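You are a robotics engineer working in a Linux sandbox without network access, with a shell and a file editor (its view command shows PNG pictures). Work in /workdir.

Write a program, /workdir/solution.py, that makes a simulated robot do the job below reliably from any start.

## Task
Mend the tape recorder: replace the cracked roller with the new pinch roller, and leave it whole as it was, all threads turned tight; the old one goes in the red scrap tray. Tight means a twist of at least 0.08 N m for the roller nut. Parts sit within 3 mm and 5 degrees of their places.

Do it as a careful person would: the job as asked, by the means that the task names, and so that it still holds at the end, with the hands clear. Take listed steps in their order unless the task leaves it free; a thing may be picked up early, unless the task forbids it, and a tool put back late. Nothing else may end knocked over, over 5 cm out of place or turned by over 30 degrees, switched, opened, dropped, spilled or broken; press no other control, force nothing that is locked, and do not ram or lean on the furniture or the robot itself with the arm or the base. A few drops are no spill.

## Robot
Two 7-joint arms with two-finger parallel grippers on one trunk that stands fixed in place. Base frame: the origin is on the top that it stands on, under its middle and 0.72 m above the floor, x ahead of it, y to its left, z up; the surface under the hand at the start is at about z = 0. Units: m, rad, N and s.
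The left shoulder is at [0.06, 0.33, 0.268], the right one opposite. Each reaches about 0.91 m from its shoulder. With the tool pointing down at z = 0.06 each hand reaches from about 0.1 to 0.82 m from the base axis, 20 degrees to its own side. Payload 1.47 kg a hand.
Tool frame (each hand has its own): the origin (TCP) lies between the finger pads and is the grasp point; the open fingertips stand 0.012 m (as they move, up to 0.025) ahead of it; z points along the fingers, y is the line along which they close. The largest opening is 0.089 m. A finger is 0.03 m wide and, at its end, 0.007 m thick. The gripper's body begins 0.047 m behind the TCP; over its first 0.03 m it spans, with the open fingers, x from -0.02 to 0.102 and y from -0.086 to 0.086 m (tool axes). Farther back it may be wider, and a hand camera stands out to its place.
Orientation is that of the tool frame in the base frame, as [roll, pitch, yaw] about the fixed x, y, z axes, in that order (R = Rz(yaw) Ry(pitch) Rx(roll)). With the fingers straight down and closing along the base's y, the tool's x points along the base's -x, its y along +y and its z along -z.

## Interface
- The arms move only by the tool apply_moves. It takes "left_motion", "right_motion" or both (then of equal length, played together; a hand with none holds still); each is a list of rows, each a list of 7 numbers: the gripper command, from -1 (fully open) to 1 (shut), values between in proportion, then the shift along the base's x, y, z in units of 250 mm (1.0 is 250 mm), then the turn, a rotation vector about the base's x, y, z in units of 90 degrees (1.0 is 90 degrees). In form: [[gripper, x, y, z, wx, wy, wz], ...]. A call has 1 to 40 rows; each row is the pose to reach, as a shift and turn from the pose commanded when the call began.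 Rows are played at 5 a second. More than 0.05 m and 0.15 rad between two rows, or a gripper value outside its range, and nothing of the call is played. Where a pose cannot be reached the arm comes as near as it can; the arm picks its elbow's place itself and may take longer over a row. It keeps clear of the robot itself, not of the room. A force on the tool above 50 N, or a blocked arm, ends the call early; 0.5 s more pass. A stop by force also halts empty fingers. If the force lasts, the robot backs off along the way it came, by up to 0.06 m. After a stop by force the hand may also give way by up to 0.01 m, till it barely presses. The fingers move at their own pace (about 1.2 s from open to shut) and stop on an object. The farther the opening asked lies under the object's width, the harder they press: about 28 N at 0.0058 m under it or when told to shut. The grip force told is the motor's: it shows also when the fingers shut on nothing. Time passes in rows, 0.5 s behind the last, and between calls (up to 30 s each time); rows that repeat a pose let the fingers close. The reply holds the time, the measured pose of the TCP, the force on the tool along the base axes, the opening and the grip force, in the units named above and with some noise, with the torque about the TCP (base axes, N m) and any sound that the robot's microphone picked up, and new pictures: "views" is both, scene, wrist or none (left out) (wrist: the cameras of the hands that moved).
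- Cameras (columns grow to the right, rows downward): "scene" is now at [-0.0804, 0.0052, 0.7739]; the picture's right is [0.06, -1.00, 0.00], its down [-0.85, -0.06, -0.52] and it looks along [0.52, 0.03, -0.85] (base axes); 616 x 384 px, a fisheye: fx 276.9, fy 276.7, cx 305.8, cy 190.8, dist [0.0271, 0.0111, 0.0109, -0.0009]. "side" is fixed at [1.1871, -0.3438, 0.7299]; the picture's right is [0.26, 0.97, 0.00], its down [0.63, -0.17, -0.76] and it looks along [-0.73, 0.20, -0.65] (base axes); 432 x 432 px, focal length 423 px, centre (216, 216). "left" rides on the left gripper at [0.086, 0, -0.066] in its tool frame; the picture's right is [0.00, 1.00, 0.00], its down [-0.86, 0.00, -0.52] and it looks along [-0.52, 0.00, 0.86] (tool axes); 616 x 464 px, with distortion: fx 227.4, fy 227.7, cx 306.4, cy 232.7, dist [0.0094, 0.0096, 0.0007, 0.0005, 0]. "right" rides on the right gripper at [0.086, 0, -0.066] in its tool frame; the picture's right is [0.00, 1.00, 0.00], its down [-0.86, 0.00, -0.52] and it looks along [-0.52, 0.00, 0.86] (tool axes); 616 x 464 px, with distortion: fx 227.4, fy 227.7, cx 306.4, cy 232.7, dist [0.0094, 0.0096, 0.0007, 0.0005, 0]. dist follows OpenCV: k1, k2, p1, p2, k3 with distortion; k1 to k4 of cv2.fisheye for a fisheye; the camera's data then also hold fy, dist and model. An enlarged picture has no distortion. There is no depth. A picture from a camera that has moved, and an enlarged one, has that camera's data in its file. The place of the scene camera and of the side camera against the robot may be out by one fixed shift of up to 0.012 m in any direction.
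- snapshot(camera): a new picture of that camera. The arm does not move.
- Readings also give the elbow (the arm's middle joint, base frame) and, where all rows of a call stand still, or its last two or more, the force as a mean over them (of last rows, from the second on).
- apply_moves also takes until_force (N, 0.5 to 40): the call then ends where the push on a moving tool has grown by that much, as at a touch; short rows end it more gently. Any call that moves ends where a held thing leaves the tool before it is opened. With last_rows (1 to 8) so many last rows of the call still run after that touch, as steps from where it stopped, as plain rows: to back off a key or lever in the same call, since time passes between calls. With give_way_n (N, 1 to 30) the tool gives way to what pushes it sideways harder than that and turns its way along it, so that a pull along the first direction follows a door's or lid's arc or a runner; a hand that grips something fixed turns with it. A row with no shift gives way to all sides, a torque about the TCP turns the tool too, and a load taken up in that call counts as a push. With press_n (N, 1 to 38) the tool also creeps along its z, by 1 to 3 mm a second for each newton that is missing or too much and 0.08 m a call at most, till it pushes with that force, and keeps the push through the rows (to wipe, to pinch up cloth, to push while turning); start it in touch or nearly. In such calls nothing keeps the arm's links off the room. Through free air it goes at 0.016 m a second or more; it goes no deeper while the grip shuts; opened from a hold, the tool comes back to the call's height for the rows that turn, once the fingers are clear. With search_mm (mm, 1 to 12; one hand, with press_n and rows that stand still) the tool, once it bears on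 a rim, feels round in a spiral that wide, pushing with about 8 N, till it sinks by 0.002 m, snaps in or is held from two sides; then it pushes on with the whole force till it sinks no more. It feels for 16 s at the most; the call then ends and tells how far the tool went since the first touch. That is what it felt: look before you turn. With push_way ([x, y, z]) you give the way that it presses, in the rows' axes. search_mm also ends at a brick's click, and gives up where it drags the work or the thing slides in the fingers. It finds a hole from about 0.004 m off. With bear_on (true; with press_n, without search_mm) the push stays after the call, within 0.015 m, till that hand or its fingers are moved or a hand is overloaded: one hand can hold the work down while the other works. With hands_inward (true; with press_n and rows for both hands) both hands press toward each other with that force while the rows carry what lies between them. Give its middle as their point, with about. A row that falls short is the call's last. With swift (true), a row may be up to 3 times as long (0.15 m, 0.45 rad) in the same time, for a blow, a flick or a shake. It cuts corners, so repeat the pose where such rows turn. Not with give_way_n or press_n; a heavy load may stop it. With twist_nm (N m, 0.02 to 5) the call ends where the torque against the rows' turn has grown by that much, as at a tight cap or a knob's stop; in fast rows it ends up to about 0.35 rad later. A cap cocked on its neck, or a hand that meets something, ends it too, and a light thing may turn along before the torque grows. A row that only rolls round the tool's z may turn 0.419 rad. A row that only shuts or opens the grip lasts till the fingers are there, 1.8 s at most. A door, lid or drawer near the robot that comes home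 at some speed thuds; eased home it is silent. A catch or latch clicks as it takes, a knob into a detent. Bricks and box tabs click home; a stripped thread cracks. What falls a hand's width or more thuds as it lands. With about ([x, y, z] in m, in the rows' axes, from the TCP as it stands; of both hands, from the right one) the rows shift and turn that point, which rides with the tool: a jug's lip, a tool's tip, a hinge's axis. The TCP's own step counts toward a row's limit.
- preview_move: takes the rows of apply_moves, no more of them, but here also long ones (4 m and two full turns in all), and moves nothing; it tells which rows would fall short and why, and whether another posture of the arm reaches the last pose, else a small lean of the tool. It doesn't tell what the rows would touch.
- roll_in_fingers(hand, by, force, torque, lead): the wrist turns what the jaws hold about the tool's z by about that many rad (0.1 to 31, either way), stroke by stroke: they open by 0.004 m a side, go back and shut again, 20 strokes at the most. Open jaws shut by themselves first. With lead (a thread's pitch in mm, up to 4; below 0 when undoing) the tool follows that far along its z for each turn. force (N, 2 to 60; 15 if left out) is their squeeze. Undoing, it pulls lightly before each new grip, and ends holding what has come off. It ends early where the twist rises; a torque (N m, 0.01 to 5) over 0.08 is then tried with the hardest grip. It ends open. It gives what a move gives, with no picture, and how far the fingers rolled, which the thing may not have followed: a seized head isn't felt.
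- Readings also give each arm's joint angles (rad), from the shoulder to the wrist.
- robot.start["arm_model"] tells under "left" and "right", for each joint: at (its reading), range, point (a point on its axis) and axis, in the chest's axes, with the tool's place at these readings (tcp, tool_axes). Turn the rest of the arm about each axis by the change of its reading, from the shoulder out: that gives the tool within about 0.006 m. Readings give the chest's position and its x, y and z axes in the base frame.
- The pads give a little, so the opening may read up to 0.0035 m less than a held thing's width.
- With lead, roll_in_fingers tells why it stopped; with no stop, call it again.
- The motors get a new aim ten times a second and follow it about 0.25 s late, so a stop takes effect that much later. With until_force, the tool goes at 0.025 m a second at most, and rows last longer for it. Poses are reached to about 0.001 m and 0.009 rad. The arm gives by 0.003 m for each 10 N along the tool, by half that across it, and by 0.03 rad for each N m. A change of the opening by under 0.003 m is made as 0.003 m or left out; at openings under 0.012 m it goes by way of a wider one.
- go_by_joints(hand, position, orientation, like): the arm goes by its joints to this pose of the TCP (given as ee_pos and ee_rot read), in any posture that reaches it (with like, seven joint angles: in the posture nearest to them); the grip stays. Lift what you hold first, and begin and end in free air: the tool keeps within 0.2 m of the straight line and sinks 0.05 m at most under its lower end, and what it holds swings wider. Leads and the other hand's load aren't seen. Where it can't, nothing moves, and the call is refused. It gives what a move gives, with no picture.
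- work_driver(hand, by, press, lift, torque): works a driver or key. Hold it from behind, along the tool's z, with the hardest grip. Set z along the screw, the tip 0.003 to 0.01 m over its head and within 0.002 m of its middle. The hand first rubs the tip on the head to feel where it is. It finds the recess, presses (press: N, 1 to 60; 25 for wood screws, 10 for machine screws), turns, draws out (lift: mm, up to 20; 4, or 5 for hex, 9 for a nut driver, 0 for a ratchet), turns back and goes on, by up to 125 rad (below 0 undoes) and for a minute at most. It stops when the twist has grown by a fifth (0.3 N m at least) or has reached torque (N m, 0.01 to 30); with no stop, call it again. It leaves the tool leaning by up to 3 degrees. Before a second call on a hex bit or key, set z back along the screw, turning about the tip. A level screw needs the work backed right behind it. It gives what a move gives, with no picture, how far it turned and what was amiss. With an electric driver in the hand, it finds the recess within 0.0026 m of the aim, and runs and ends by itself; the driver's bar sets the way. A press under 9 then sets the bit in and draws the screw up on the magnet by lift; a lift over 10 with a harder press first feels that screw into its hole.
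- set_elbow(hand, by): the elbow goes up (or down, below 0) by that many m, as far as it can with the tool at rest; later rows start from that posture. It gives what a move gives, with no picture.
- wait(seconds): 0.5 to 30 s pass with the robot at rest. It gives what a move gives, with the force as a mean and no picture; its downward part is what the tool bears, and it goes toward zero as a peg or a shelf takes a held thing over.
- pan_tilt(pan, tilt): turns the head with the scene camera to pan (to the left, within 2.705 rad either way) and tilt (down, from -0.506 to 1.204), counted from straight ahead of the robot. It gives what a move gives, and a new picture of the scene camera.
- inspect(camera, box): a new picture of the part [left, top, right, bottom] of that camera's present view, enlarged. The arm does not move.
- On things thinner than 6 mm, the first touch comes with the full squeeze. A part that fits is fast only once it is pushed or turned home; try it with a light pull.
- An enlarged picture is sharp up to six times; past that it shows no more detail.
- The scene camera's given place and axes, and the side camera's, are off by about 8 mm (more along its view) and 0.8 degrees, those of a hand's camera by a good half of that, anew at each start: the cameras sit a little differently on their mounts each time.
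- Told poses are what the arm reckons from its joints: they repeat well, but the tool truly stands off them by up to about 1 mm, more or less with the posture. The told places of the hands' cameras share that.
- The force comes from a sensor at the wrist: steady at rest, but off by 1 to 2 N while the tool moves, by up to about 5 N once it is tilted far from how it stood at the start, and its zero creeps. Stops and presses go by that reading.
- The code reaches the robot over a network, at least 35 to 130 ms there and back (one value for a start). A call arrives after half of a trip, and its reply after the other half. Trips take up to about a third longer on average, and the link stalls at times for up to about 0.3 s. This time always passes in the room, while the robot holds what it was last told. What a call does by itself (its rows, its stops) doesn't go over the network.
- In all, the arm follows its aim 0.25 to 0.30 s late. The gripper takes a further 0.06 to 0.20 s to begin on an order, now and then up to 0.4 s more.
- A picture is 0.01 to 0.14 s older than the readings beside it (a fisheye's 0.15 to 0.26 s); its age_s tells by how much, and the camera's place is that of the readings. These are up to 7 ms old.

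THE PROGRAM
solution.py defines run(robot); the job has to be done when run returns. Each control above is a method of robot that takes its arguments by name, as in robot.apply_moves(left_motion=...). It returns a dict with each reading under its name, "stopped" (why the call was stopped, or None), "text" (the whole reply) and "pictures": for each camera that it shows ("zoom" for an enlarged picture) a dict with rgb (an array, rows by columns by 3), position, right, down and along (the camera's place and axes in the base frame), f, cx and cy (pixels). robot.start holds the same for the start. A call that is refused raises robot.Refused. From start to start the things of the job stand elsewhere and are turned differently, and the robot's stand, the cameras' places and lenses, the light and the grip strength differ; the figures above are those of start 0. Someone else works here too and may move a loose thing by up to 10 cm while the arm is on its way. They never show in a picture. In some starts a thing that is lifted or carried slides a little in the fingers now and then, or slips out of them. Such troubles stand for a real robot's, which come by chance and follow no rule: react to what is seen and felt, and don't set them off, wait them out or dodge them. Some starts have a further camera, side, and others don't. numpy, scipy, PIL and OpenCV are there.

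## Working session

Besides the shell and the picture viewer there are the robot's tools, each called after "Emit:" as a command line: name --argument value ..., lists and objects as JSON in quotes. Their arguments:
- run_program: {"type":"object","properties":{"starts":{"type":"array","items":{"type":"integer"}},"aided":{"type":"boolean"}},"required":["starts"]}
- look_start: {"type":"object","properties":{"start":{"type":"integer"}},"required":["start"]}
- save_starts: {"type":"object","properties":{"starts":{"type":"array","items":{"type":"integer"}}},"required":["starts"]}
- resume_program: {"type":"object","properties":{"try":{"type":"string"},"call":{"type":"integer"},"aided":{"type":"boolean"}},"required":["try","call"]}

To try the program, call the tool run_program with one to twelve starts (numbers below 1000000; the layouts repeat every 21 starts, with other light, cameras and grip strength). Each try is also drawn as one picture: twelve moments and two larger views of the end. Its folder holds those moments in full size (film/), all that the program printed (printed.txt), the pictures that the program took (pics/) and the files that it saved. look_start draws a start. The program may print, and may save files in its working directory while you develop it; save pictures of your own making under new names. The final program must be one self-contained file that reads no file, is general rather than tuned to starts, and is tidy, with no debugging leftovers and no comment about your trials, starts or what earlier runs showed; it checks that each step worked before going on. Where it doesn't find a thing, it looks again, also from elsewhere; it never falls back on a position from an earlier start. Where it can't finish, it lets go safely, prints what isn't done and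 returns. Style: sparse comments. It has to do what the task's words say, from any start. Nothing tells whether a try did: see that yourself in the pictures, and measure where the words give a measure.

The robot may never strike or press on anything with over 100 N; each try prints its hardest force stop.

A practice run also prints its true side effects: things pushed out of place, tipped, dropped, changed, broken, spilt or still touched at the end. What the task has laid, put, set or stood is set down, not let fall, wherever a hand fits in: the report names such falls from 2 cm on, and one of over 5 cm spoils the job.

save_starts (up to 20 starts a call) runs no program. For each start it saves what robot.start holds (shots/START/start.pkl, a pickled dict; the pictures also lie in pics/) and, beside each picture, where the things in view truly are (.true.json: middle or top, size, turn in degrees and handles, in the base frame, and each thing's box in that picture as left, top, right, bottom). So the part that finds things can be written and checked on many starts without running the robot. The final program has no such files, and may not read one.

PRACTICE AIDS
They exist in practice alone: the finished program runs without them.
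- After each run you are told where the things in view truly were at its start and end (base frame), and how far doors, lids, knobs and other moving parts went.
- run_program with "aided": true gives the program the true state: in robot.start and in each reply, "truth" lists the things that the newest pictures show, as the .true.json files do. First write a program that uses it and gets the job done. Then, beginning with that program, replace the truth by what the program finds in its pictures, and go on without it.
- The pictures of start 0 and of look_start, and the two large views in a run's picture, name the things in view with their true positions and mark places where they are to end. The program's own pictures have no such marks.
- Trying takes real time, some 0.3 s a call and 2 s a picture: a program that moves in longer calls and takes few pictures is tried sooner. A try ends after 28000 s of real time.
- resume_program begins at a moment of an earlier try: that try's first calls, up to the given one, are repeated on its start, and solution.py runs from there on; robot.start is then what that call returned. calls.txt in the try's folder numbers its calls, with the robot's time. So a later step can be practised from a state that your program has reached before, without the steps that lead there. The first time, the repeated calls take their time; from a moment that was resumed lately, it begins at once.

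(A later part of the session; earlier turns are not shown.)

Emit:
run_program --starts '[209,326,373,345,300,301,302,303,304,305,306,307]' --aided true

```text
start 209: the program ran to its end; ended at 760 s after 301 calls; force stops 0; side effects: none; picture: runs/032_start209/film.png
truly, at the start (base frame, m): tape recorder middle [0.471, 0.081, 0.061], turned 171.0 degrees; pinch roller middle [0.693, 0.107, 0.014], turned 171.0 degrees; head cover middle [0.48, 0.138, 0.101], turned 171.0 degrees; red scrap tray inside top [0.235, 0.157, 0.012], turned 171.0 degrees; red scrap tray middle [0.235, 0.157, 0.019], turned 171.0 degrees; repair board middle [0.471, 0.081, 0.004], turned 171.0 degrees
truly, at the end (base frame, m): tape recorder middle [0.472, 0.08, 0.061], turned 171.0 degrees; pinch roller middle [0.445, 0.147, 0.095], turned 103.0 degrees; roller nut middle [0.445, 0.147, 0.108], turned -8.0 degrees; head cover middle [0.48, 0.138, 0.101], turned 171.0 degrees; cracked roller middle [0.237, 0.154, 0.018], turned 164.0 degrees; red scrap tray inside top [0.235, 0.157, 0.012], turned 171.0 degrees

start 326: the program ran to its end; ended at 599 s after 171 calls; force stops 0; side effects: none; picture: runs/032_start326/film.png
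truly, at the start (base frame, m): tape recorder middle [0.379, 0.05, 0.061], turned 47.0 degrees; pinch roller middle [0.277, -0.149, 0.014], turned 47.0 degrees; head cover middle [0.422, 0.011, 0.101], turned 47.0 degrees; red scrap tray inside top [0.574, 0.203, 0.012], turned 47.0 degrees; repair board middle [0.379, 0.05, 0.004], turned 47.0 degrees; red scrap tray middle [0.574, 0.203, 0.019], turned 47.0 degrees
truly, at the end (base frame, m): tape recorder middle [0.379, 0.05, 0.061], turned 47.0 degrees; pinch roller middle [0.449, 0.035, 0.095], turned 95.0 degrees; roller nut middle [0.449, 0.034, 0.108], turned 36.0 degrees; head cover middle [0.421, 0.01, 0.101], turned 47.0 degrees; cracked roller middle [0.575, 0.201, 0.018], turned 50.0 degrees; red scrap tray inside top [0.575, 0.203, 0.012], turned 47.0 degrees

start 373: the program ran to its end; ended at 613 s after 178 calls; force stops 0; side effects: none; picture: runs/032_start373/film.png
truly, at the start (base frame, m): tape recorder middle [0.442, 0.135, 0.061], turned -178.0 degrees; pinch roller middle [0.654, 0.204, 0.014], turned -178.0 degrees; head cover middle [0.44, 0.193, 0.101], turned -178.0 degrees; red scrap tray inside top [0.196, 0.165, 0.012], turned -178.0 degrees; repair board middle [0.442, 0.135, 0.004], turned -178.0 degrees; recorder leaflet middle [0.699, -0.23, 0.107], turned -155.0 degrees; red scrap tray middle [0.196, 0.165, 0.019], turned -178.0 degrees
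truly, at the end (base frame, m): tape recorder middle [0.442, 0.135, 0.061], turned -178.0 degrees; pinch roller middle [0.403, 0.195, 0.095], turned 109.0 degrees; roller nut middle [0.404, 0.195, 0.108], turned 177.0 degrees; head cover middle [0.44, 0.193, 0.101], turned -178.0 degrees; cracked roller middle [0.198, 0.161, 0.018], turned 170.0 degrees; red scrap tray inside top [0.196, 0.165, 0.012], turned -178.0 degrees
truly, parts that move: white carton left bottom flap turns from 90 (shut) to 0 (open) degrees: 0 at the start, 0 to 0 on the way, 0 at the end; white carton front bottom flap turns from 90 (shut) to 0 (open) degrees: 0 at the start, 0 to 0 on the way, 0 at the end; white carton back bottom flap turns from 90 (shut) to 0 (open) degrees: 0 at the start, 0 to 0 on the way, 0 at the end

start 345: the program ran to its end; ended at 590 s after 174 calls; force stops 0; side effects: none; picture: runs/032_start345/film.png
truly, at the start (base frame, m): tape recorder middle [0.506, 0.084, 0.061], turned 156.0 degrees; pinch roller middle [0.727, 0.053, 0.014], turned 156.0 degrees; head cover middle [0.53, 0.137, 0.101], turned 156.0 degrees; red scrap tray inside top [0.298, 0.218, 0.012], turned 156.0 degrees; red scrap tray middle [0.298, 0.218, 0.019], turned 156.0 degrees; repair board middle [0.506, 0.083, 0.004], turned 156.0 degrees
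truly, at the end (base frame, m): tape recorder middle [0.507, 0.084, 0.061], turned 156.0 degrees; pinch roller middle [0.498, 0.155, 0.095], turned -137.0 degrees; roller nut middle [0.498, 0.155, 0.108], turned 180.0 degrees; head cover middle [0.53, 0.137, 0.101], turned 156.0 degrees; cracked roller middle [0.298, 0.222, 0.018], turned 177.0 degrees; red scrap tray inside top [0.298, 0.218, 0.012], turned 156.0 degrees; red scrap tray middle [0.298, 0.218, 0.019], turned 156.0 degrees

start 300: the program ran to its end; ended at 618 s after 183 calls; force stops 0; side effects: none; picture: runs/032_start300/film.png
truly, at the start (base frame, m): tape recorder middle [0.451, 0.066, 0.061], turned 169.0 degrees; pinch roller middle [0.674, 0.084, 0.014], turned 169.0 degrees; head cover middle [0.463, 0.123, 0.101], turned 169.0 degrees; red scrap tray inside top [0.219, 0.153, 0.012], turned 169.0 degrees; repair board middle [0.451, 0.067, 0.004], turned 169.0 degrees; recorder leaflet middle [0.668, -0.236, 0.107], turned -175.0 degrees; red scrap tray middle [0.219, 0.153, 0.019], turned 169.0 degrees
truly, at the end (base frame, m): tape recorder middle [0.452, 0.066, 0.061], turned 169.0 degrees; pinch roller middle [0.428, 0.134, 0.095], turned 25.0 degrees; roller nut middle [0.428, 0.134, 0.108], turned -4.0 degrees; head cover middle [0.463, 0.123, 0.101], turned 169.0 degrees; cracked roller middle [0.221, 0.152, 0.018], turned 158.0 degrees; red scrap tray inside top [0.219, 0.153, 0.012], turned 169.0 degrees

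start 301: the program ran to its end; ended at 606 s after 175 calls; force stops 0; side effects: none; picture: runs/032_start301/film.png
truly, at the start (base frame, m): tape recorder middle [0.412, -0.008, 0.061], turned 168.0 degrees; pinch roller middle [0.635, 0.006, 0.014], turned 168.0 degrees; head cover middle [0.424, 0.048, 0.101], turned 168.0 degrees; red scrap tray inside top [0.181, 0.081, 0.012], turned 168.0 degrees; repair board middle [0.412, -0.008, 0.004], turned 168.0 degrees; red scrap tray middle [0.181, 0.081, 0.019], turned 168.0 degrees
truly, at the end (base frame, m): tape recorder middle [0.412, -0.009, 0.061], turned 168.0 degrees; pinch roller middle [0.39, 0.06, 0.095], turned 108.0 degrees; roller nut middle [0.39, 0.059, 0.108], turned -2.0 degrees; head cover middle [0.424, 0.048, 0.101], turned 168.0 degrees; cracked roller middle [0.183, 0.077, 0.018], turned 156.0 degrees; red scrap tray inside top [0.181, 0.081, 0.012], turned 168.0 degrees
truly, parts that move: white carton back bottom flap turns from 90 (shut) to 0 (open) degrees: 0 at the start, 0 to 0 on the way, 0 at the end; white carton front bottom flap turns from 90 (shut) to 0 (open) degrees: 0 at the start, 0 to 0 on the way, 0 at the end; white carton left bottom flap turns from 90 (shut) to 0 (open) degrees: 0 at the start, 0 to 0 on the way, 0 at the end

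start 302: the program ran to its end; ended at 603 s after 183 calls; force stops 0; side effects: none; picture: runs/032_start302/film.png
truly, at the start (base frame, m): tape recorder middle [0.413, -0.157, 0.061], turned 141.0 degrees; pinch roller middle [0.618, -0.245, 0.014], turned 141.0 degrees; head cover middle [0.449, -0.112, 0.101], turned 141.0 degrees; red scrap tray inside top [0.247, 0.028, 0.012], turned 141.0 degrees; repair board middle [0.413, -0.157, 0.004], turned 141.0 degrees; recorder leaflet middle [0.304, -0.49, 0.107], turned 118.0 degrees; red scrap tray middle [0.247, 0.028, 0.019], turned 141.0 degrees
truly, at the end (base frame, m): tape recorder middle [0.413, -0.157, 0.061], turned 141.0 degrees; pinch roller middle [0.424, -0.086, 0.095], turned -168.0 degrees; roller nut middle [0.424, -0.086, 0.108], turned 169.0 degrees; head cover middle [0.449, -0.112, 0.101], turned 141.0 degrees; cracked roller middle [0.245, 0.029, 0.018], turned 163.0 degrees; red scrap tray inside top [0.247, 0.028, 0.012], turned 141.0 degrees; recorder leaflet middle [0.304, -0.49, 0.107], turned 118.0 degrees
truly, parts that move: white carton left bottom flap turns from 90 (shut) to 0 (open) degrees: 0 at the start, 0 to 0 on the way, 0 at the end; white carton back bottom flap turns from 90 (shut) to 0 (open) degrees: 0 at the start, 0 to 0 on the way, 0 at the end; white carton front bottom flap turns from 90 (shut) to 0 (open) degrees: 0 at the start, 0 to 0 on the way, 0 at the end

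start 303: the program ran to its end; ended at 598 s after 171 calls; force stops 0; side effects: none; picture: runs/032_start303/film.png
truly, at the start (base frame, m): tape recorder middle [0.506, 0.084, 0.061], turned 156.0 degrees; pinch roller middle [0.727, 0.053, 0.014], turned 156.0 degrees; head cover middle [0.53, 0.137, 0.101], turned 156.0 degrees; red scrap tray inside top [0.298, 0.218, 0.012], turned 156.0 degrees; repair board middle [0.506, 0.083, 0.004], turned 156.0 degrees; red scrap tray middle [0.298, 0.218, 0.019], turned 156.0 degrees
truly, at the end (base frame, m): tape recorder middle [0.507, 0.083, 0.061], turned 156.0 degrees; pinch roller middle [0.499, 0.155, 0.095], turned -137.0 degrees; roller nut middle [0.498, 0.155, 0.108], turned -144.0 degrees; head cover middle [0.53, 0.137, 0.101], turned 157.0 degrees; cracked roller middle [0.298, 0.216, 0.018], turned 176.0 degrees; red scrap tray inside top [0.298, 0.218, 0.012], turned 156.0 degrees; red scrap tray middle [0.298, 0.218, 0.019], turned 156.0 degrees
truly, parts that move: white carton left bottom flap turns from 90 (shut) to 0 (open) degrees: 0 at the start, 0 to 0 on the way, 0 at the end; white carton back bottom flap turns from 90 (shut) to 0 (open) degrees: 0 at the start, 0 to 0 on the way, 0 at the end; white carton front bottom flap turns from 90 (shut) to 0 (open) degrees: 0 at the start, 0 to 0 on the way, 0 at the end

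start 304: the program ran to its end; ended at 578 s after 166 calls; force stops 0; side effects: none; picture: runs/032_start304/film.png
truly, at the start (base frame, m): tape recorder middle [0.465, 0.051, 0.061], turned -178.0 degrees; pinch roller middle [0.679, 0.117, 0.014], turned -178.0 degrees; head cover middle [0.464, 0.109, 0.101], turned -178.0 degrees; red scrap tray inside top [0.219, 0.084, 0.012], turned -178.0 degrees; red scrap tray middle [0.219, 0.084, 0.019], turned -178.0 degrees; repair board middle [0.465, 0.051, 0.004], turned -178.0 degrees
truly, at the end (base frame, m): tape recorder middle [0.466, 0.051, 0.061], turned -178.0 degrees; pinch roller middle [0.428, 0.112, 0.095], turned 116.0 degrees; roller nut middle [0.428, 0.112, 0.108], turned 4.0 degrees; head cover middle [0.464, 0.109, 0.101], turned -178.0 degrees; cracked roller middle [0.221, 0.082, 0.018], turned 169.0 degrees; red scrap tray inside top [0.22, 0.084, 0.012], turned -178.0 degrees

start 305: the program ran to its end; ended at 623 s after 195 calls; force stops 0; side effects: none; picture: runs/032_start305/film.png
truly, at the start (base frame, m): tape recorder middle [0.379, 0.05, 0.061], turned 47.0 degrees; pinch roller middle [0.277, -0.149, 0.014], turned 47.0 degrees; head cover middle [0.422, 0.011, 0.101], turned 47.0 degrees; red scrap tray inside top [0.574, 0.203, 0.012], turned 47.0 degrees; red scrap tray middle [0.574, 0.203, 0.019], turned 47.0 degrees; repair board middle [0.379, 0.05, 0.004], turned 47.0 degrees
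truly, at the end (base frame, m): tape recorder middle [0.379, 0.05, 0.061], turned 47.0 degrees; pinch roller middle [0.449, 0.034, 0.095], turned 95.0 degrees; roller nut middle [0.449, 0.034, 0.108], turned 60.0 degrees; head cover middle [0.422, 0.011, 0.101], turned 47.0 degrees; cracked roller middle [0.575, 0.201, 0.018], turned 50.0 degrees; red scrap tray inside top [0.574, 0.203, 0.012], turned 47.0 degrees
truly, parts that move: white carton left bottom flap turns from 90 (shut) to 0 (open) degrees: 0 at the start, 0 to 0 on the way, 0 at the end; white carton back bottom flap turns from 90 (shut) to 0 (open) degrees: 0 at the start, 0 to 0 on the way, 0 at the end; white carton front bottom flap turns from 90 (shut) to 0 (open) degrees: 0 at the start, 0 to 0 on the way, 0 at the end

start 306: the program ran to its end; ended at 603 s after 199 calls; force stops 0; side effects: none; picture: runs/032_start306/film.png
truly, at the start (base frame, m): tape recorder middle [0.553, -0.116, 0.061], turned 130.0 degrees; pinch roller middle [0.738, -0.241, 0.014], turned 130.0 degrees; head cover middle [0.597, -0.078, 0.101], turned 130.0 degrees; red scrap tray inside top [0.424, 0.097, 0.012], turned 130.0 degrees; red scrap tray middle [0.424, 0.097, 0.019], turned 130.0 degrees; recorder leaflet middle [0.355, -0.505, 0.107], turned 120.0 degrees; repair board middle [0.553, -0.116, 0.004], turned 130.0 degrees
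truly, at the end (base frame, m): tape recorder middle [0.553, -0.115, 0.061], turned 130.0 degrees; pinch roller middle [0.576, -0.048, 0.095], turned -174.0 degrees; roller nut middle [0.577, -0.048, 0.108], turned 17.0 degrees; head cover middle [0.597, -0.078, 0.101], turned 131.0 degrees; cracked roller middle [0.427, 0.099, 0.018], turned 142.0 degrees; red scrap tray inside top [0.425, 0.097, 0.012], turned 130.0 degrees; recorder leaflet middle [0.355, -0.505, 0.107], turned 120.0 degrees
truly, parts that move: white carton left bottom flap turns from 90 (shut) to 0 (open) degrees: 0 at the start, 0 to 0 on the way, 0 at the end; white carton back bottom flap turns from 90 (shut) to 0 (open) degrees: 0 at the start, 0 to 0 on the way, 0 at the end; white carton front bottom flap turns from 90 (shut) to 0 (open) degrees: 0 at the start, 0 to 0 on the way, 0 at the end

start 307: the program ran to its end; ended at 576 s after 167 calls; force stops 0; side effects: none; picture: runs/032_start307/film.png
truly, at the start (base frame, m): tape recorder middle [0.507, 0.002, 0.061], turned 170.0 degrees; pinch roller middle [0.729, 0.025, 0.014], turned 170.0 degrees; head cover middle [0.517, 0.059, 0.101], turned 170.0 degrees; red scrap tray inside top [0.272, 0.083, 0.012], turned 170.0 degrees; repair board middle [0.507, 0.002, 0.004], turned 170.0 degrees; red scrap tray middle [0.272, 0.083, 0.019], turned 170.0 degrees
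truly, at the end (base frame, m): tape recorder middle [0.507, 0.002, 0.061], turned 170.0 degrees; pinch roller middle [0.482, 0.069, 0.095], turned 109.0 degrees; roller nut middle [0.482, 0.069, 0.108], turned -17.0 degrees; head cover middle [0.517, 0.059, 0.101], turned 170.0 degrees; cracked roller middle [0.274, 0.08, 0.018], turned 161.0 degrees; red scrap tray inside top [0.272, 0.083, 0.012], turned 170.0 degrees
```

```bash
cd /workdir; ls; ls dev; cat dev/mk.sh; cat dev/sum.sh; dev/sum.sh 032
```

```text
dev
dev_v1
dev_v2
pics
runs
shots
solution.py
start0
a_vision.py
a_vision_old.py
b_arm.py
ba.py
c_job.py
geo.py
lib.py
light.py
m.py
mk.sh
mkset.py
off.py
p1.py
sum.sh
t1.py
t10.py
t2.py
t3.py
t4.py
t5.py
t6.py
t7.py
t8.py
t9.py
z_debug.py
#!/bin/sh
cd /workdir
if [ "$1" = final ]; then cat dev/a_vision.py dev/b_arm.py dev/c_job.py > solution.py; else cat dev/a_vision.py dev/b_arm.py dev/c_job.py dev/z_debug.py > solution.py; fi
python3 -c "import ast;ast.parse(open('/workdir/solution.py').read())" && wc -l solution.py
#!/bin/sh
cd /workdir
for d in runs/$1_*; do echo "== $d $(grep -c '^done' $d/printed.txt) done; min $(grep -o 'el=[0-9.]*' $d/printed.txt | sort | head -1); $(grep -c plan $d/printed.txt) plans; $(grep -c search_mm $d/printed.txt) searches; $(grep real $d/printed.txt)"; grep -n -E "DROP|setback|NOT DONE|Traceback|Error|thud|crack$" $d/printed.txt | cut -c1-220
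grep -E "confirm.* grip " $d/printed.txt | python3 -c "
import sys,re
for l in sys.stdin:
    m=re.search(r'grip \[(.*?)\] \[(.*?)\]',l); g=[float(x) for x in m[1].split()]
    if g[2]>(41 if 'cover' in l else 30.5): print('   slid', l.split('guess')[0].strip(), m[0])
"; grep -E "confirm.*-> None" $d/printed.txt | cut -c1-200; done
== runs/032_start209 7 done; min el=0.40; 19 plans; 2 searches; real 1475
270:setback: the cover does not sit in its place
   slid #198 confirm head cover grip [-2.  -0.2 42.2] [ 0.2  0.2 -0. ]
  #20 confirm head cover guess [ -0. -58.  83.] -> None [62, '(55)', 62, '(0)']  ['T[ -0.8 -57.2 101. ] 0']
  #23 confirm head cover guess [ -52.1 -139.2  102. ] -> None ['(60)', '(60)', '(60)', '(51)']  ['T[ -0.8 -57.2 101. ] 0']
  #24 confirm head cover guess [ -0.7 -76.9  85. ] -> None ['(60)', 68, 68, '(0)']  ['T[ -0.8 -57.2 101. ] 0']
  #25 confirm head cover guess [ -69.  -233.6    8. ] -> None ['(56)', '(52)', '(56)', '(53)']  ['T[ -0.8 -57.2 101. ] 0']
  #31 confirm head cover guess [  0.7 -58.8  85.8] -> None ['(44)', '(44)', '(44)', 64]  ['T[ -0.8 -57.2 101. ] 0']
  #34 confirm head cover guess [ -52.1 -139.2  102. ] -> None ['(56)', '(58)', '(56)', '(51)']  ['T[ -0.8 -57.2 101. ] 0']
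  #35 confirm head cover guess [ -81.7 -143.6  102. ] -> None ['(58)', '(59)', '(58)', '(53)']  ['T[ -0.8 -57.2 101. ] 0']
  #36 confirm head cover guess [ -0.7 -76.9  85. ] -> None ['(59)', 70, 70, '(0)']  ['T[ -0.8 -57.2 101. ] 0']
  #52 confirm head cover guess [244.3  75.6   8.1] -> None [60, 60, 60, '(55)']  ['T[243.2  76.3  26. ] 0']
  #166 confirm head cover guess [243.9  74.9  10.9] -> None [69, '(61)', 69, '(63)']  ['T[243.   76.4  25.9] 0']
  #169 confirm head cover guess [243.6  76.1   7.9] -> None ['(71)', '(71)', '(71)', 75]  ['T[243.   76.4  25.9] 0']
  #170 confirm head cover guess [174.7 -31.2   7.9] -> None ['(48)', '(48)', '(48)', '(52)']  ['T[243.   76.4  25.9] 0']
  #174 confirm head cover guess [243.6  79.5  21.9] -> None ['(42)', '(48)', '(42)', '(52)']  ['T[243.   76.4  25.9] 0']
  #180 confirm head cover guess [243.2  75.   11. ] -> None ['(59)', '(59)', '(59)', '(55)']  ['T[243.   76.4  25.9] 0']
  #183 confirm head cover guess [245.4  75.    7.9] -> None [71, 70, 71, 75]  ['T[243.   76.4  25.9] 0']
  #184 confirm head cover guess [174.5 -32.7   7.9] -> None ['(56)', '(45)', '(56)', '(55)']  ['T[243.   76.4  25.9] 0']
  #185 confirm head cover guess [212.6  78.1   7.9] -> None ['(69)', 69, 69, 77]  ['T[243.   76.4  25.9] 0']
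  #196 confirm head cover guess [  0.3 -57.6 123.2] -> None ['(55)', '(63)', '(55)']  ['T[  1.2 -57.8 137.9] 0']
  #215 confirm head cover guess [  0.3 -57.7  82.7] -> None [52, '(43)', 52, '(58)']  ['T[ -0.2 -57.4 100.6] 0']
  #218 confirm head cover guess [   1.3 -129.3  102. ] -> None ['(55)', '(64)', '(55)', '(58)']  ['T[ -0.2 -57.4 100.6] 0']
  #219 confirm head cover guess [ -0.8 -75.   85. ] -> None ['(58)', '(58)', '(58)', '(0)']  ['T[ -0.2 -57.4 100.6] 0']
  #220 confirm head cover guess [  17.5 -128.8   85. ] -> None ['(58)', '(60)', '(58)', '(57)']  ['T[ -0.2 -57.4 100.6] 0']
  #229 confirm head cover guess [  1.7 -60.1  86.7] -> None ['(49)', '(51)', '(49)', 60]  ['T[ -0.2 -57.4 100.6] 0']
  #232 confirm head cover guess [ -49.8 -139.   102. ] -> None ['(57)', '(57)', '(57)', '(63)']  ['T[ -0.2 -57.4 100.6] 0']
  #233 confirm head cover guess [ -0.8 -75.   85. ] -> None ['(58)', 68, 68, '(45)']  ['T[ -0.2 -57.4 100.6] 0']
  #234 confirm head cover guess [ -72.6 -235.4    7.6] -> None ['(57)', '(53)', '(57)', '(61)']  ['T[ -0.2 -57.4 100.6] 0']
  #240 confirm head cover guess [  0.1 -56.7  82.8] -> None ['(34)', '(47)', '(34)', 64]  ['T[ -0.2 -57.4 100.6] 0']
  #243 confirm head cover guess [   1.  -127.3  102. ] -> None ['(55)', '(64)', '(55)', '(61)']  ['T[ -0.2 -57.4 100.6] 0']
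  #244 confirm head cover guess [ -0.8 -75.   85. ] -> None ['(61)', '(61)', '(61)', '(0)']  ['T[ -0.2 -57.4 100.6] 0']
  #245 confirm head cover guess [  17.5 -128.8   85. ] -> None ['(54)', '(60)', '(54)', '(57)']  ['T[ -0.2 -57.4 100.6] 0']
  #251 confirm head cover guess [  1.3 -59.5  86. ] -> None ['(48)', '(48)', '(48)', '(0)']  ['T[ -0.2 -57.4 100.6] 0']
  #254 confirm head cover guess [   1.3 -129.3  102. ] -> None ['(59)', '(59)', '(59)', '(58)']  ['T[ -0.2 -57.4 100.6] 0']
  #255 confirm head cover guess [  17.8 -130.8   85. ] -> None ['(52)', '(51)', '(52)', '(63)']  ['T[ -0.2 -57.4 100.6] 0']
  #256 confirm head cover guess [ -0.5 -76.9  85. ] -> None ['(60)', '(61)', '(60)', '(68)']  ['T[ -0.2 -57.4 100.6] 0']
  #262 confirm head cover guess [  0.2 -57.4  82.5] -> None ['(33)', '(55)', '(33)', 66]  ['T[ -0.2 -57.4 100.6] 0']
  #265 confirm head cover guess [   1.3 -129.3  102. ] -> None ['(54)', '(64)', '(54)', '(59)']  ['T[ -0.2 -57.4 100.6] 0']
  #273 confirm head cover guess [ -0.5 -57.7 122.8] -> None ['(41)', '(37)', '(41)']  ['T[ -1.5 -55.6 139.6] 0']
  #292 confirm head cover guess [  0.8 -57.6  82.9] -> None [52, '(55)', 52, '(56)']  ['T[ -0.4 -57.2 100.6] 0']
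  #295 confirm head cover guess [   1.4 -129.3  102. ] -> None ['(56)', '(64)', '(56)', '(63)']  ['T[ -0.4 -57.2 100.6] 0']
  #296 confirm head cover guess [  17.5 -128.8   85. ] -> None ['(53)', '(59)', '(53)', '(65)']  ['T[ -0.4 -57.2 100.6] 0']
  #297 confirm head cover guess [ -52.  -137.3  102. ] -> None ['(58)', '(58)', '(58)', '(63)']  ['T[ -0.4 -57.2 100.6] 0']
== runs/032_start300 7 done; min el=0.42; 14 plans; 1 searches; real 1197
112:setback: the new roller slipped out of the fingers
  #98 confirm new roller guess [ 36.5 -61.9 135.4] -> None ['(16)', '(21)', '(16)']  ['T[ 15.3 -60.8  94.1] 7']
== runs/032_start301 7 done; min el=0.40; 13 plans; 2 searches; real 1157
   slid #159 confirm head cover grip [-0.4  0.9 44.1] [-0.4 -0.1  0. ]
  #88 confirm new roller guess [-214.5  -59.8    8.2] -> None ['(7)', '(11)', '(7)']  ['T[-186.   -21.4   15.1] 1']
== runs/032_start302 7 done; min el=0.49; 13 plans; 2 searches; real 1065
== runs/032_start303 7 done; min el=0.34; 12 plans; 0 searches; real 1070
== runs/032_start304 7 done; min el=0.42; 12 plans; 0 searches; real 1066
== runs/032_start305 7 done; min el=0.50; 12 plans; 1 searches; real 1131
== runs/032_start306 7 done; min el=0.39; 12 plans; 2 searches; real 1190
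   slid #31 confirm head cover grip [ 2.1 -0.1 43.9] [ 0.3 -0.9  0. ]
== runs/032_start307 7 done; min el=0.39; 12 plans; 1 searches; real 1125
   slid #30 confirm head cover grip [-0.2 -0.  42.1] [-0.3 -0.   0. ]
   slid #96 confirm new roller grip [-2.1 -0.1 31.2] [ -1.9 -14.    0. ]
   slid #98 confirm new roller grip [-2.1 -0.3 31. ] [ -1.8 -13.9   0. ]
   slid #101 confirm new roller grip [-2.  -0.2 31.4] [ -1.7 -13.8   0. ]
   slid #150 confirm head cover grip [ 0.4  0.5 52.6] [-0.6 -1.   0. ]
== runs/032_start326 7 done; min el=0.50; 12 plans; 1 searches; real 1081
== runs/032_start345 7 done; min el=0.34; 13 plans; 1 searches; real 1091
== runs/032_start373 7 done; min el=0.46; 12 plans; 2 searches; real 1181
```

```bash
cd /workdir; wc dev/a_vision.py dev/b_arm.py dev/c_job.py dev/z_debug.py; cat dev/a_vision.py
```

```text
  455  2628 20241 dev/a_vision.py
  118   587  5519 dev/b_arm.py
  595  2830 26943 dev/c_job.py
   93   697  5805 dev/z_debug.py
 1261  6742 58508 total
"""Replace the pinch roller of a tape recorder with one hand and its camera.

Things are found by matching their edges to the pictures. The recorder's frame has its origin on
the table under its middle, x toward the tray and y toward the reels. A part's frame has its origin
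in the middle of its underside.
"""
from functools import cached_property
from itertools import product

import cv2
import numpy as np
from scipy.spatial.transform import Rotation

UP = np.array([0.0, 0.0, 1.0])
DEG = np.pi / 180


class Setback(Exception):
    """A step did not work and may be tried again."""


# ---------------------------------------------------------------- geometry

def spin(vector):
    return Rotation.from_rotvec(np.array(vector, float)).as_matrix()


def spin_of(matrix):
    return Rotation.from_matrix(matrix).as_rotvec()


def wrap(angle):
    return (angle + np.pi) % (2 * np.pi) - np.pi


def swing(a, b):
    """The least rotation vector that turns direction a into b."""
    axis = np.cross(a, b)
    return axis * np.arctan2(np.linalg.norm(axis), a @ b) / (np.linalg.norm(axis) + 1e-12)


class Pose:
    def __init__(self, p=(0, 0, 0), R=np.eye(3)):
        self.p, self.R = np.array(p, float), R

    def __matmul__(self, other):
        return Pose(self.at(other.p), self.R @ other.R)

    def inv(self):
        return Pose(-self.p @ self.R, self.R.T)

    def at(self, points):
        return np.asarray(points) @ self.R.T + self.p

    def local(self, points):
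        return (np.asarray(points) - self.p) @ self.R

    def moved(self, shift, turn=(0, 0, 0)):
        return Pose(self.p + shift, spin(turn) @ self.R)

    def raised(self, height):
        return Pose(self.p + height * UP, self.R)

    @property
    def yaw(self):
        return np.arctan2(self.R[1, 0], self.R[0, 0])

    @property
    def tilt(self):
        return np.arccos(min(1.0, abs(self.R[2, 2])))


def flat(x, y, z=0.0, yaw=0.0):
    return Pose((x, y, z), spin(yaw * UP))


def box(x, y, half_x, half_y, bottom, top):
    return np.array([[x - half_x, y - half_y, bottom], [x + half_x, y + half_y, top]])


def ring(x, y, z, radius, count, facing=0):
    """Edge samples, a row each: point, direction, and the normal of a side that must face us."""
    angle = (np.arange(count) + 0.5) * 2 * np.pi / count
    out = np.column_stack([np.cos(angle), np.sin(angle), 0 * angle])
    return np.hstack([[x, y, z] + radius * out, np.cross(UP, out), facing * out])


def rectangle(x, y, z, half_x, half_y, count_x, count_y, facing=0):
    rows = []
    for sign in (-1, 1):
        rows += [[x + t * half_x, y + sign * half_y, z, 1, 0, 0, 0, sign * facing, 0]
                 for t in np.linspace(-0.85, 0.85, count_x)]
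        rows += [[x + sign * half_x, y + t * half_y, z, 0, 1, 0, sign * facing, 0, 0]
                 for t in np.linspace(-0.8, 0.8, count_y)]
    return np.array(rows)


def placed(edges, pose):
    return np.hstack([pose.at(edges[:, :3]), edges[:, 3:6] @ pose.R.T, edges[:, 6:] @ pose.R.T])


def filled(corners, spacing):
    axes = [np.linspace(low, high, int((high - low) / spacing) + 2) for low, high in corners.T]
    return np.array(list(product(*axes)))


def distance_to_box(points, corners):
    """Below zero inside."""
    beyond = np.maximum(corners[0] - points, points - corners[1])
    return np.linalg.norm(np.maximum(beyond, 0), axis=-1) + np.minimum(beyond.max(-1), 0)


def apart(a, b):
    """The level distance between two poses."""
    return np.linalg.norm((a.p - b.p)[:2])


# ---------------------------------------------------------------- the things

class Part:
    """rim and core are the outer and inner edges of its top, foot those of its underside.

    colours(view, pose) tells it from a look-alike.
    """

    def __init__(self, name, size, rim, core=None, foot=None, colours=lambda view, pose: True):
        self.name, (self.length, self.width, self.height) = name, size
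        self.rim, self.core, self.colours = rim, rim if core is None else core, colours
        self.face = rim if core is None else np.vstack([rim, core])
        self.edges = self.face if foot is None else np.vstack([self.face, foot])
        self.round = self.length == self.width
        self.box = box(0, 0, self.length / 2, self.width / 2, 0, self.height)


def tinted(edges, low, high):
    return lambda view, pose: low <= np.median(view.warmth(pose.at(edges[:, :3]))) <= high


def gold_striped(view, pose):
    stripes = np.array(list(product(np.linspace(-0.052, 0.052, 20), STRIPES, [0.0366])))
    on, left, right = (view.warmth(pose.at(stripes + (0, y, 0))) for y in (0, -0.003, 0.003))
    return (on > np.maximum(left, right) + 0.03).mean() > 0.12


def roller(name, warmth):
    return Part(name, (0.028, 0.028, 0.012), rim=ring(0, 0, 0.012, 0.014, 60),
                core=np.vstack([ring(0, 0, 0.012, 0.0065, 44), ring(0, 0, 0.012, 0.0028, 20)]),
                foot=ring(0, 0, 0, 0.014, 60, facing=1),
                colours=tinted(ring(0, 0, 0.012, 0.0105, 30), *warmth))


OLD_ROLLER = roller("cracked roller", warmth=(0.2, 1))
NEW_ROLLER = roller("new roller", warmth=(-1, 0.2))
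NUT = Part("roller nut", (0.022, 0.022, 0.012), rim=ring(0, 0, 0.012, 0.01062, 64),
           core=ring(0, 0, 0.012, 0.00282, 28), foot=ring(0, 0, 0, 0.0108, 40, facing=1))
STRIPES = (-0.006, 0, 0.006)
COVER = Part("head cover", (0.131, 0.053, 0.036), rim=rectangle(0, 0, 0.036, 0.0655, 0.0264, 30, 20),
             core=np.vstack([rectangle(0, y, 0.0366, 0.0553, *side)
                             for y in STRIPES for side in ((0.0008, 8, 0), (0, 0, 3))]),
             foot=rectangle(0, 0, 0, 0.0655, 0.0264, 12, 12, facing=1), colours=gold_striped)
TRAY = Part("scrap tray", (0.11, 0.09, 0.022), rim=rectangle(0, 0, 0.022, 0.053, 0.043, 24, 20),
            colours=tinted(rectangle(0, 0, 0.014, 0.049, 0.039, 10, 10), 0.25, 1))
TRAY_FLOOR = 0.004
TRAY_SOLIDS = ([box(0, 0, 0.055, 0.045, 0, TRAY_FLOOR)]
               + [box(x, 0, 0.003, 0.045, 0, 0.022) for x in (-0.052, 0.052)]
               + [box(0, y, 0.055, 0.003, 0, 0.022) for y in (-0.042, 0.042)])

BOARD_TOP, DECK_TOP, REEL_TOP = 0.008, 0.083, 0.094
THREAD_START, SPINDLE_TOP = 0.107, 0.114
COVER_SEAT = flat(0, -0.058, DECK_TOP)
ROLLER_SEAT = flat(0.036, -0.062, 0.089)
NUT_SEAT = flat(0.036, -0.062, 0.102)

DECK_EDGES = np.vstack([rectangle(0, 0, 0.0845, 0.138, 0.1178, 30, 30)]
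                       + [ring(x, 0.05, REEL_TOP, 0.0634, 60) for x in (-0.0697, 0.0697)]
                       + [ring(x, -0.088, 0.092, 0.0118, 20) for x in (-0.1118, 0.1118)])
KEY_EDGES = np.vstack([rectangle(x, -0.106, 0.0877, 0.0115, 0.0088, 4, 4)
                       for x in (-0.039, -0.013, 0.013, 0.039)])
PLATE_EDGES = rectangle(0, -0.058, 0.0847, 0.063, 0.0239, 50, 24)
BOARD_EDGES = rectangle(0, 0, BOARD_TOP, 0.33, 0.13, 30, 14)

CASE = box(0, 0, 0.145, 0.125, 0, DECK_TOP)
FITTINGS = [box(0, 0, 0.33, 0.13, 0, BOARD_TOP),
            box(0, -0.106, 0.051, 0.009, 0.08, 0.088),        # keys
            box(-0.038, -0.05, 0.018, 0.008, 0.08, 0.098),    # heads
            box(0.036, -0.043, 0.003, 0.003, 0.08, 0.1025)]   # capstan
for side in (-1, 1):
    FITTINGS += [box(side * 0.112, -0.088, 0.012, 0.012, 0.08, 0.092),
                 box(side * 0.07, 0.05, 0.005, 0.005, 0.08, 0.114),
                 box(side * 0.07, 0.05, 0.062, 0.04, 0.08, REEL_TOP),
                 box(side * 0.07, 0.05, 0.04, 0.062, 0.08, REEL_TOP)]


# ---------------------------------------------------------------- the hand's shape

FULL_GAP = 0.0888


def fingertip(gap):
    """How far the fingertips stand ahead of the TCP."""
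    return np.interp(gap, [0, 0.022, 0.028, 0.04, 0.053, 0.07, 0.089],
                     [0.0243, 0.0254, 0.0252, 0.0242, 0.0226, 0.0189, 0.0124])


def finger_boxes(gap):
    tip, boxes = fingertip(gap), []
    for sign in (-1, 1):
        boxes += [box(0, sign * (gap / 2 + 0.004), 0.015, 0.004, -0.02, tip),
                  box(0, sign * (gap / 2 + 0.009), 0.016, 0.009, -0.04, tip - 0.018),
                  box(0, sign * (gap / 2 + 0.025), 0.008, 0.022, -0.075, tip - 0.045)]
    return boxes


PALM = box(0, 0, 0.038, 0.055, -0.11, -0.047)
HAND_BOXES = [PALM, box(0.07, 0, 0.038, 0.014, -0.09, -0.055), box(-0.045, 0, 0.015, 0.025, -0.11, -0.075)]


def hand_points(gap):
    return np.vstack([filled(b, 0.007) for b in finger_boxes(gap)] + [filled(b, 0.014) for b in HAND_BOXES])


def open_gap(part):
    return part.width + (0.013 if part.round else 0.018)


def grasp(part, turn=0.0, lean=0.0, offset=0.0):
    """The tool's pose in a part's frame. The part lies offset from the middle of the fingers' width."""
    R = spin(turn * UP) @ spin((0, lean, 0)) @ np.diag([1.0, -1.0, -1.0])
    height = (0.0025 if part.round else 0.016) + 0.015 * np.sin(abs(lean)) - offset * np.sin(lean)
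    return Pose(height * UP - R @ (offset, 0, fingertip(part.width)), R)


# ---------------------------------------------------------------- seeing

GLARE = 220


def camera_pose(picture):
    return Pose(picture["position"], np.column_stack([picture["right"], picture["down"], picture["along"]]))


class View:
    """A picture. mount corrects the camera's told pose; blinds are (pose, box) that hide things."""

    def __init__(self, picture, mount=Pose(), blinds=(), told=None):
        self.lens, self.mount, self.blinds = picture, mount, list(blinds)
        self.rgb = picture["rgb"].astype(np.float32)
        self.told = told or camera_pose(picture)

    @property
    def camera(self):
        return self.told @ self.mount

    def project(self, points):
        lens, q = self.lens, self.camera.local(points)
        depth = np.maximum(q[..., 2], 0.005)
        x, y = q[..., 0] / depth, q[..., 1] / depth
        r2, k = x * x + y * y + 1e-12, lens.get("dist")
        if lens.get("model") == "fisheye":
            angle = np.arctan(np.sqrt(r2))
            scale = angle * np.polyval([*k[::-1], 1], angle ** 2) / np.sqrt(r2)
            x, y = x * scale, y * scale
        elif k is not None:
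            scale = np.polyval([k[4], k[1], k[0], 1], np.minimum(r2, 4))
            x, y = (x * scale + 2 * k[2] * x * y + k[3] * (r2 + 2 * x * x),
                    y * scale + 2 * k[3] * x * y + k[2] * (r2 + 2 * y * y))
        return np.stack([lens["cx"] + lens["f"] * x, lens["cy"] + lens.get("fy", lens["f"]) * y], -1)

    def pixel_at(self, point):
        return max(self.camera.local(point)[2], 0.02) / self.lens["f"]

    def in_frame(self, points):
        uv = self.project(points)
        inside = ((uv > 4) & (uv < np.array(self.rgb.shape[1::-1]) - 5)).all(-1)
        return inside & (self.camera.local(points)[..., 2] > 0.02)

    def shows(self, points):
        seen = self.in_frame(points)
        for pose, corners in self.blinds:
            eye = pose.local(self.camera.p)
            ray = pose.local(points) - eye + 1e-12
            a, b = (corners[0] - eye) / ray, (corners[1] - eye) / ray
            enter, leave = np.minimum(a, b).max(-1), np.maximum(a, b).min(-1)
            seen &= ~((enter < leave) & (leave > 0) & (enter < 0.99))
        return seen

    def facing(self, points, normals):
        to_eye = self.camera.p - points
        return (normals * to_eye).sum(1) / np.linalg.norm(to_eye, axis=1)

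    def faces_us(self, edges):
        return (self.facing(edges[:, :3], edges[:, 6:]) > 0.08) | ~edges[:, 6:].any(1)

    def sample(self, image, uv):
        uv = np.clip(uv, -9, 9999).astype(np.float32)
        return cv2.remap(image, uv[..., 0], uv[..., 1], cv2.INTER_CUBIC, borderMode=cv2.BORDER_REPLICATE)

    def warmth(self, points):
        red, _, blue = self.sample(self.rgb, self.project(points)[None])[0].T
        return (red - blue) / (red + blue + 20)

    @cached_property
    def slopes(self):
        """The colour gradients and the level of their noise."""
        gx, gy = gradients(self.rgb, 1.0)
        return gx, gy, max(1.5, 2.5 * np.percentile(np.linalg.norm(gx, axis=2), 35))

    def edges_near(self, edges, reach):
        """For edge samples in the base frame: which show, which are found, where, and their normals."""
        points = edges[:, :3]
        shown = self.shows(points) & self.faces_us(edges)
        uv = self.project(points)
        along = self.project(points + 1e-4 * edges[:, 3:6]) - uv
        along /= np.linalg.norm(along, axis=1, keepdims=True) + 1e-12
        normal = along[:, ::-1] * [1, -1]
        offsets = np.arange(-reach - 0.5, reach + 0.6, 0.5)
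        gx, gy, noise = self.slopes
        gx, gy = (self.sample(g, uv[:, None] + offsets[:, None] * normal[:, None]) for g in (gx, gy))
        cross, slant = (np.linalg.norm(gx * d[:, :1, None] + gy * d[:, 1:, None], axis=2)
                        for d in (normal, along))
        before, here, after = cross[:, :-2], cross[:, 1:-1], cross[:, 2:]
        peak = (here >= before) & (here > after) & (here > noise) & (here > 2.2 * slant[:, 1:-1])
        merit = peak * here / (here + 4 * noise) * np.exp(-0.5 * (offsets[1:-1] / reach) ** 2)
        best = np.arange(len(uv)), merit.argmax(1)
        bend = np.minimum(before[best] - 2 * here[best] + after[best], -1e-6)
        offset = offsets[1:-1][best[1]] + np.clip(0.25 * (before[best] - after[best]) / bend, -0.5, 0.5)
        return shown, shown & (merit[best] > 0), uv + offset[:, None] * normal, normal

    def agreement(self, edges):
        """The share of the edge samples that are in sight, and the share of those that are found."""
        shown, found, uv, _ = self.edges_near(edges, 2.5)
        expected = self.project(edges[:, :3])
        found &= np.linalg.norm(uv - expected, axis=1) < 1.5
        washed_out = shown & ~found & (self.sample(self.rgb, expected[None])[0].min(1) > GLARE)
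        return shown.mean(), found.sum() / max(shown.sum() - 0.6 * washed_out.sum(), 1)

    def likeness(self, part, pose):
        """How well the picture bears out a part at that pose, from 0 to 1."""
        (_, rim), (_, core), (shown, face) = (self.agreement(placed(edges, pose))
                                              for edges in (part.rim, part.core, part.face))
        return face * (min(rim, core) > 0.4 and shown > 0.4 and part.colours(self, pose))

    def likeliest(self, part, pose, shifts, turns, blur):
        """The part's best pose by a random search that narrows down.

        The rows of shifts and turns tell which way and how far it may be off the given pose.
        """
        gx, gy, noise = self.slopes
        field, blur = doubled_angles(gx, gy, 4 * noise ** 2), blur / self.pixel_at(pose.p)
        random, top, count = np.random.default_rng(0), part.height * UP, 3000
        edges = part.edges[self.faces_us(placed(part.edges, pose))]
        p, R = pose.at(top)[None], pose.R[None]
        for scale in np.geomspace(1, 0.05, 6):
            parents = random.integers(len(p), size=count)
            p = p[parents] + scale * random.normal(size=(count, 3)) @ shifts
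            R = spin(scale * random.normal(size=(count, 3)) @ turns) @ R[parents]
            points = (edges[:, :3] - top) @ R.transpose(0, 2, 1) + p[:, None]
            uv = self.project(points)
            along = self.project(points + 1e-4 * edges[:, 3:6] @ R.transpose(0, 2, 1)) - uv
            angle = 2 * np.arctan2(along[..., 1], along[..., 0])
            seen = self.sample(cv2.GaussianBlur(field, (0, 0), max(1, scale * blur)), uv)
            scores = (seen[..., 0] * np.cos(angle) + seen[..., 1] * np.sin(angle)).sum(1)
            scores *= np.clip(self.facing(p, R[:, :, 2]), 0, 0.7) * (R[:, 2, 2] > 0.5)
            best = np.argsort(-scores)[:100]
            p, R = p[best], R[best]
        return Pose(p[0] - R[0] @ top, R[0])

    def leaning(self, part, level):
        """The pose of a part that lies aslant and looks somewhat like a level one there, or None."""
        ray = (level.p - self.camera.p) / np.linalg.norm(level.p - self.camera.p)
        pose = self.likeliest(part, level, 0.012 * np.eye(3) + 0.02 * np.outer(ray, ray), np.diag([0.4, 0.4, 0.15]), 0.004)
        for reach in (0.005, 0.002):
            pose = fit([self], part.edges, pose, (0.03, 0.03, 0.03, 0.3, 0.3, 0.2), reach)
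        return pose if self.likeness(part, pose) > 0.88 else None

    def edge_directions(self, centre, cells, cell):
        """The edges of the level plane round centre, as seen from above."""
        steps = np.arange(-cells, cells + 1) * cell
        x, y = np.meshgrid(steps, steps)
        points = centre + np.stack([x, y, 0 * x], -1)
        smooth = cv2.GaussianBlur(self.rgb, (0, 0), max(0.3, 0.45 * cell / self.pixel_at(centre)))
        gx, gy = gradients(self.sample(smooth, self.project(points)), 0.6)
        return doubled_angles(gx, gy, 40) * self.shows(points)[..., None]


def gradients(image, blur):
    smooth = cv2.GaussianBlur(image, (0, 0), blur)
    return cv2.Sobel(smooth, -1, 1, 0, scale=0.125), cv2.Sobel(smooth, -1, 0, 1, scale=0.125)


def doubled_angles(gx, gy, faint):
    """Edge directions as vectors at twice their angle, of unit length unless the edge is faint."""
    xx, yy, xy = (gx * gx).sum(2), (gy * gy).sum(2), (gx * gy).sum(2)
    return (np.dstack([yy - xx, -2 * xy]) / (xx + yy + faint)[..., None]).astype(np.float32)


def sweep(view, edges, centre, radius, cell, yaws=(0.0,), count=1):
    """The best (score, pose) for a level thing within radius of centre."""
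    centre = np.array(centre, float)
    span, size = int(radius / cell) + 1, int(np.hypot(edges[:, 0], edges[:, 1]).max() / cell) + 2
    scores = np.zeros((len(yaws), 2 * span + 1, 2 * span + 1), np.float32)
    layer = np.round(edges[:, 2] / (2 * cell))
    for level in np.unique(layer):
        group = edges[layer == level]
        field = view.edge_directions(centre + group[:, 2].mean() * UP, span + size, cell)
        for score, yaw in zip(scores, yaws):
            turned = placed(group, flat(0, 0, 0, yaw))
            column, row = np.round(turned[:, :2].T / cell).astype(int) + size
            angle = 2 * np.arctan2(turned[:, 4], turned[:, 3])
            stencil = np.zeros((2 * size + 1, 2 * size + 1, 2), np.float32)
            np.add.at(stencil, (row, column), np.column_stack([np.cos(angle), np.sin(angle)]))
            score += cv2.matchTemplate(field, stencil, cv2.TM_CCORR) / len(edges)
    found, near = [], min(size // 2, 12)
    for _ in range(count):
        k, row, column = np.unravel_index(scores.argmax(), scores.shape)
        place = centre + cell * np.array([column - span, row - span, 0])
        found.append((scores[k, row, column], flat(*place, yaws[k])))
        scores[:, max(0, row - near):row + near + 1, max(0, column - near):column + near + 1] = -1
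    return found


def fit(views, edges, pose, play, reach, mount_play=(0,) * 6):
    """Fit a pose to the pictures' edges, which lie up to reach (m) off.

    play tells how far each of its shifts and turns may be out. With mount_play the views' mount
    is fitted too.
    """
    play = np.array([*play, *mount_play], float)
    free, mount = np.flatnonzero(play), views[0].mount

    def apply(x):
        step = np.zeros(12)
        step[free] = x * play[free]
        if any(mount_play):
            for view in views:
                view.mount = mount @ Pose(step[6:9], spin(step[9:]))
        return pose.moved(step[:3], step[3:6])

    def misfit(x):
        points = apply(x).at(edges[:, :3])
        return np.concatenate([((view.project(points[found]) - uv[found]) * normal[found]).sum(1)
                               for view, (_, found, uv, normal) in zip(views, marks)])

    x, unit = np.zeros(len(free)), np.eye(len(free))
    widest = max(2.5, reach / views[0].pixel_at(pose.at(edges[:, :3].mean(0))))
    for pixels in [*np.geomspace(widest, 2.5, 5), 2.5]:
        world = placed(edges, apply(x))
        marks = [view.edges_near(world, pixels) for view in views]
        for _ in range(3):
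            r = misfit(x)
            slope = np.column_stack([(misfit(x + 1e-3 * e) - r) / 1e-3 for e in unit])
            spread = pixels / 4
            weight = 1 / (spread ** 2 + r ** 2) * min(1, 60 * len(views) / (len(r) + 1))
            x = x - np.linalg.solve(slope.T * weight @ slope + unit, slope.T * weight @ r + x)
    return apply(x)
```

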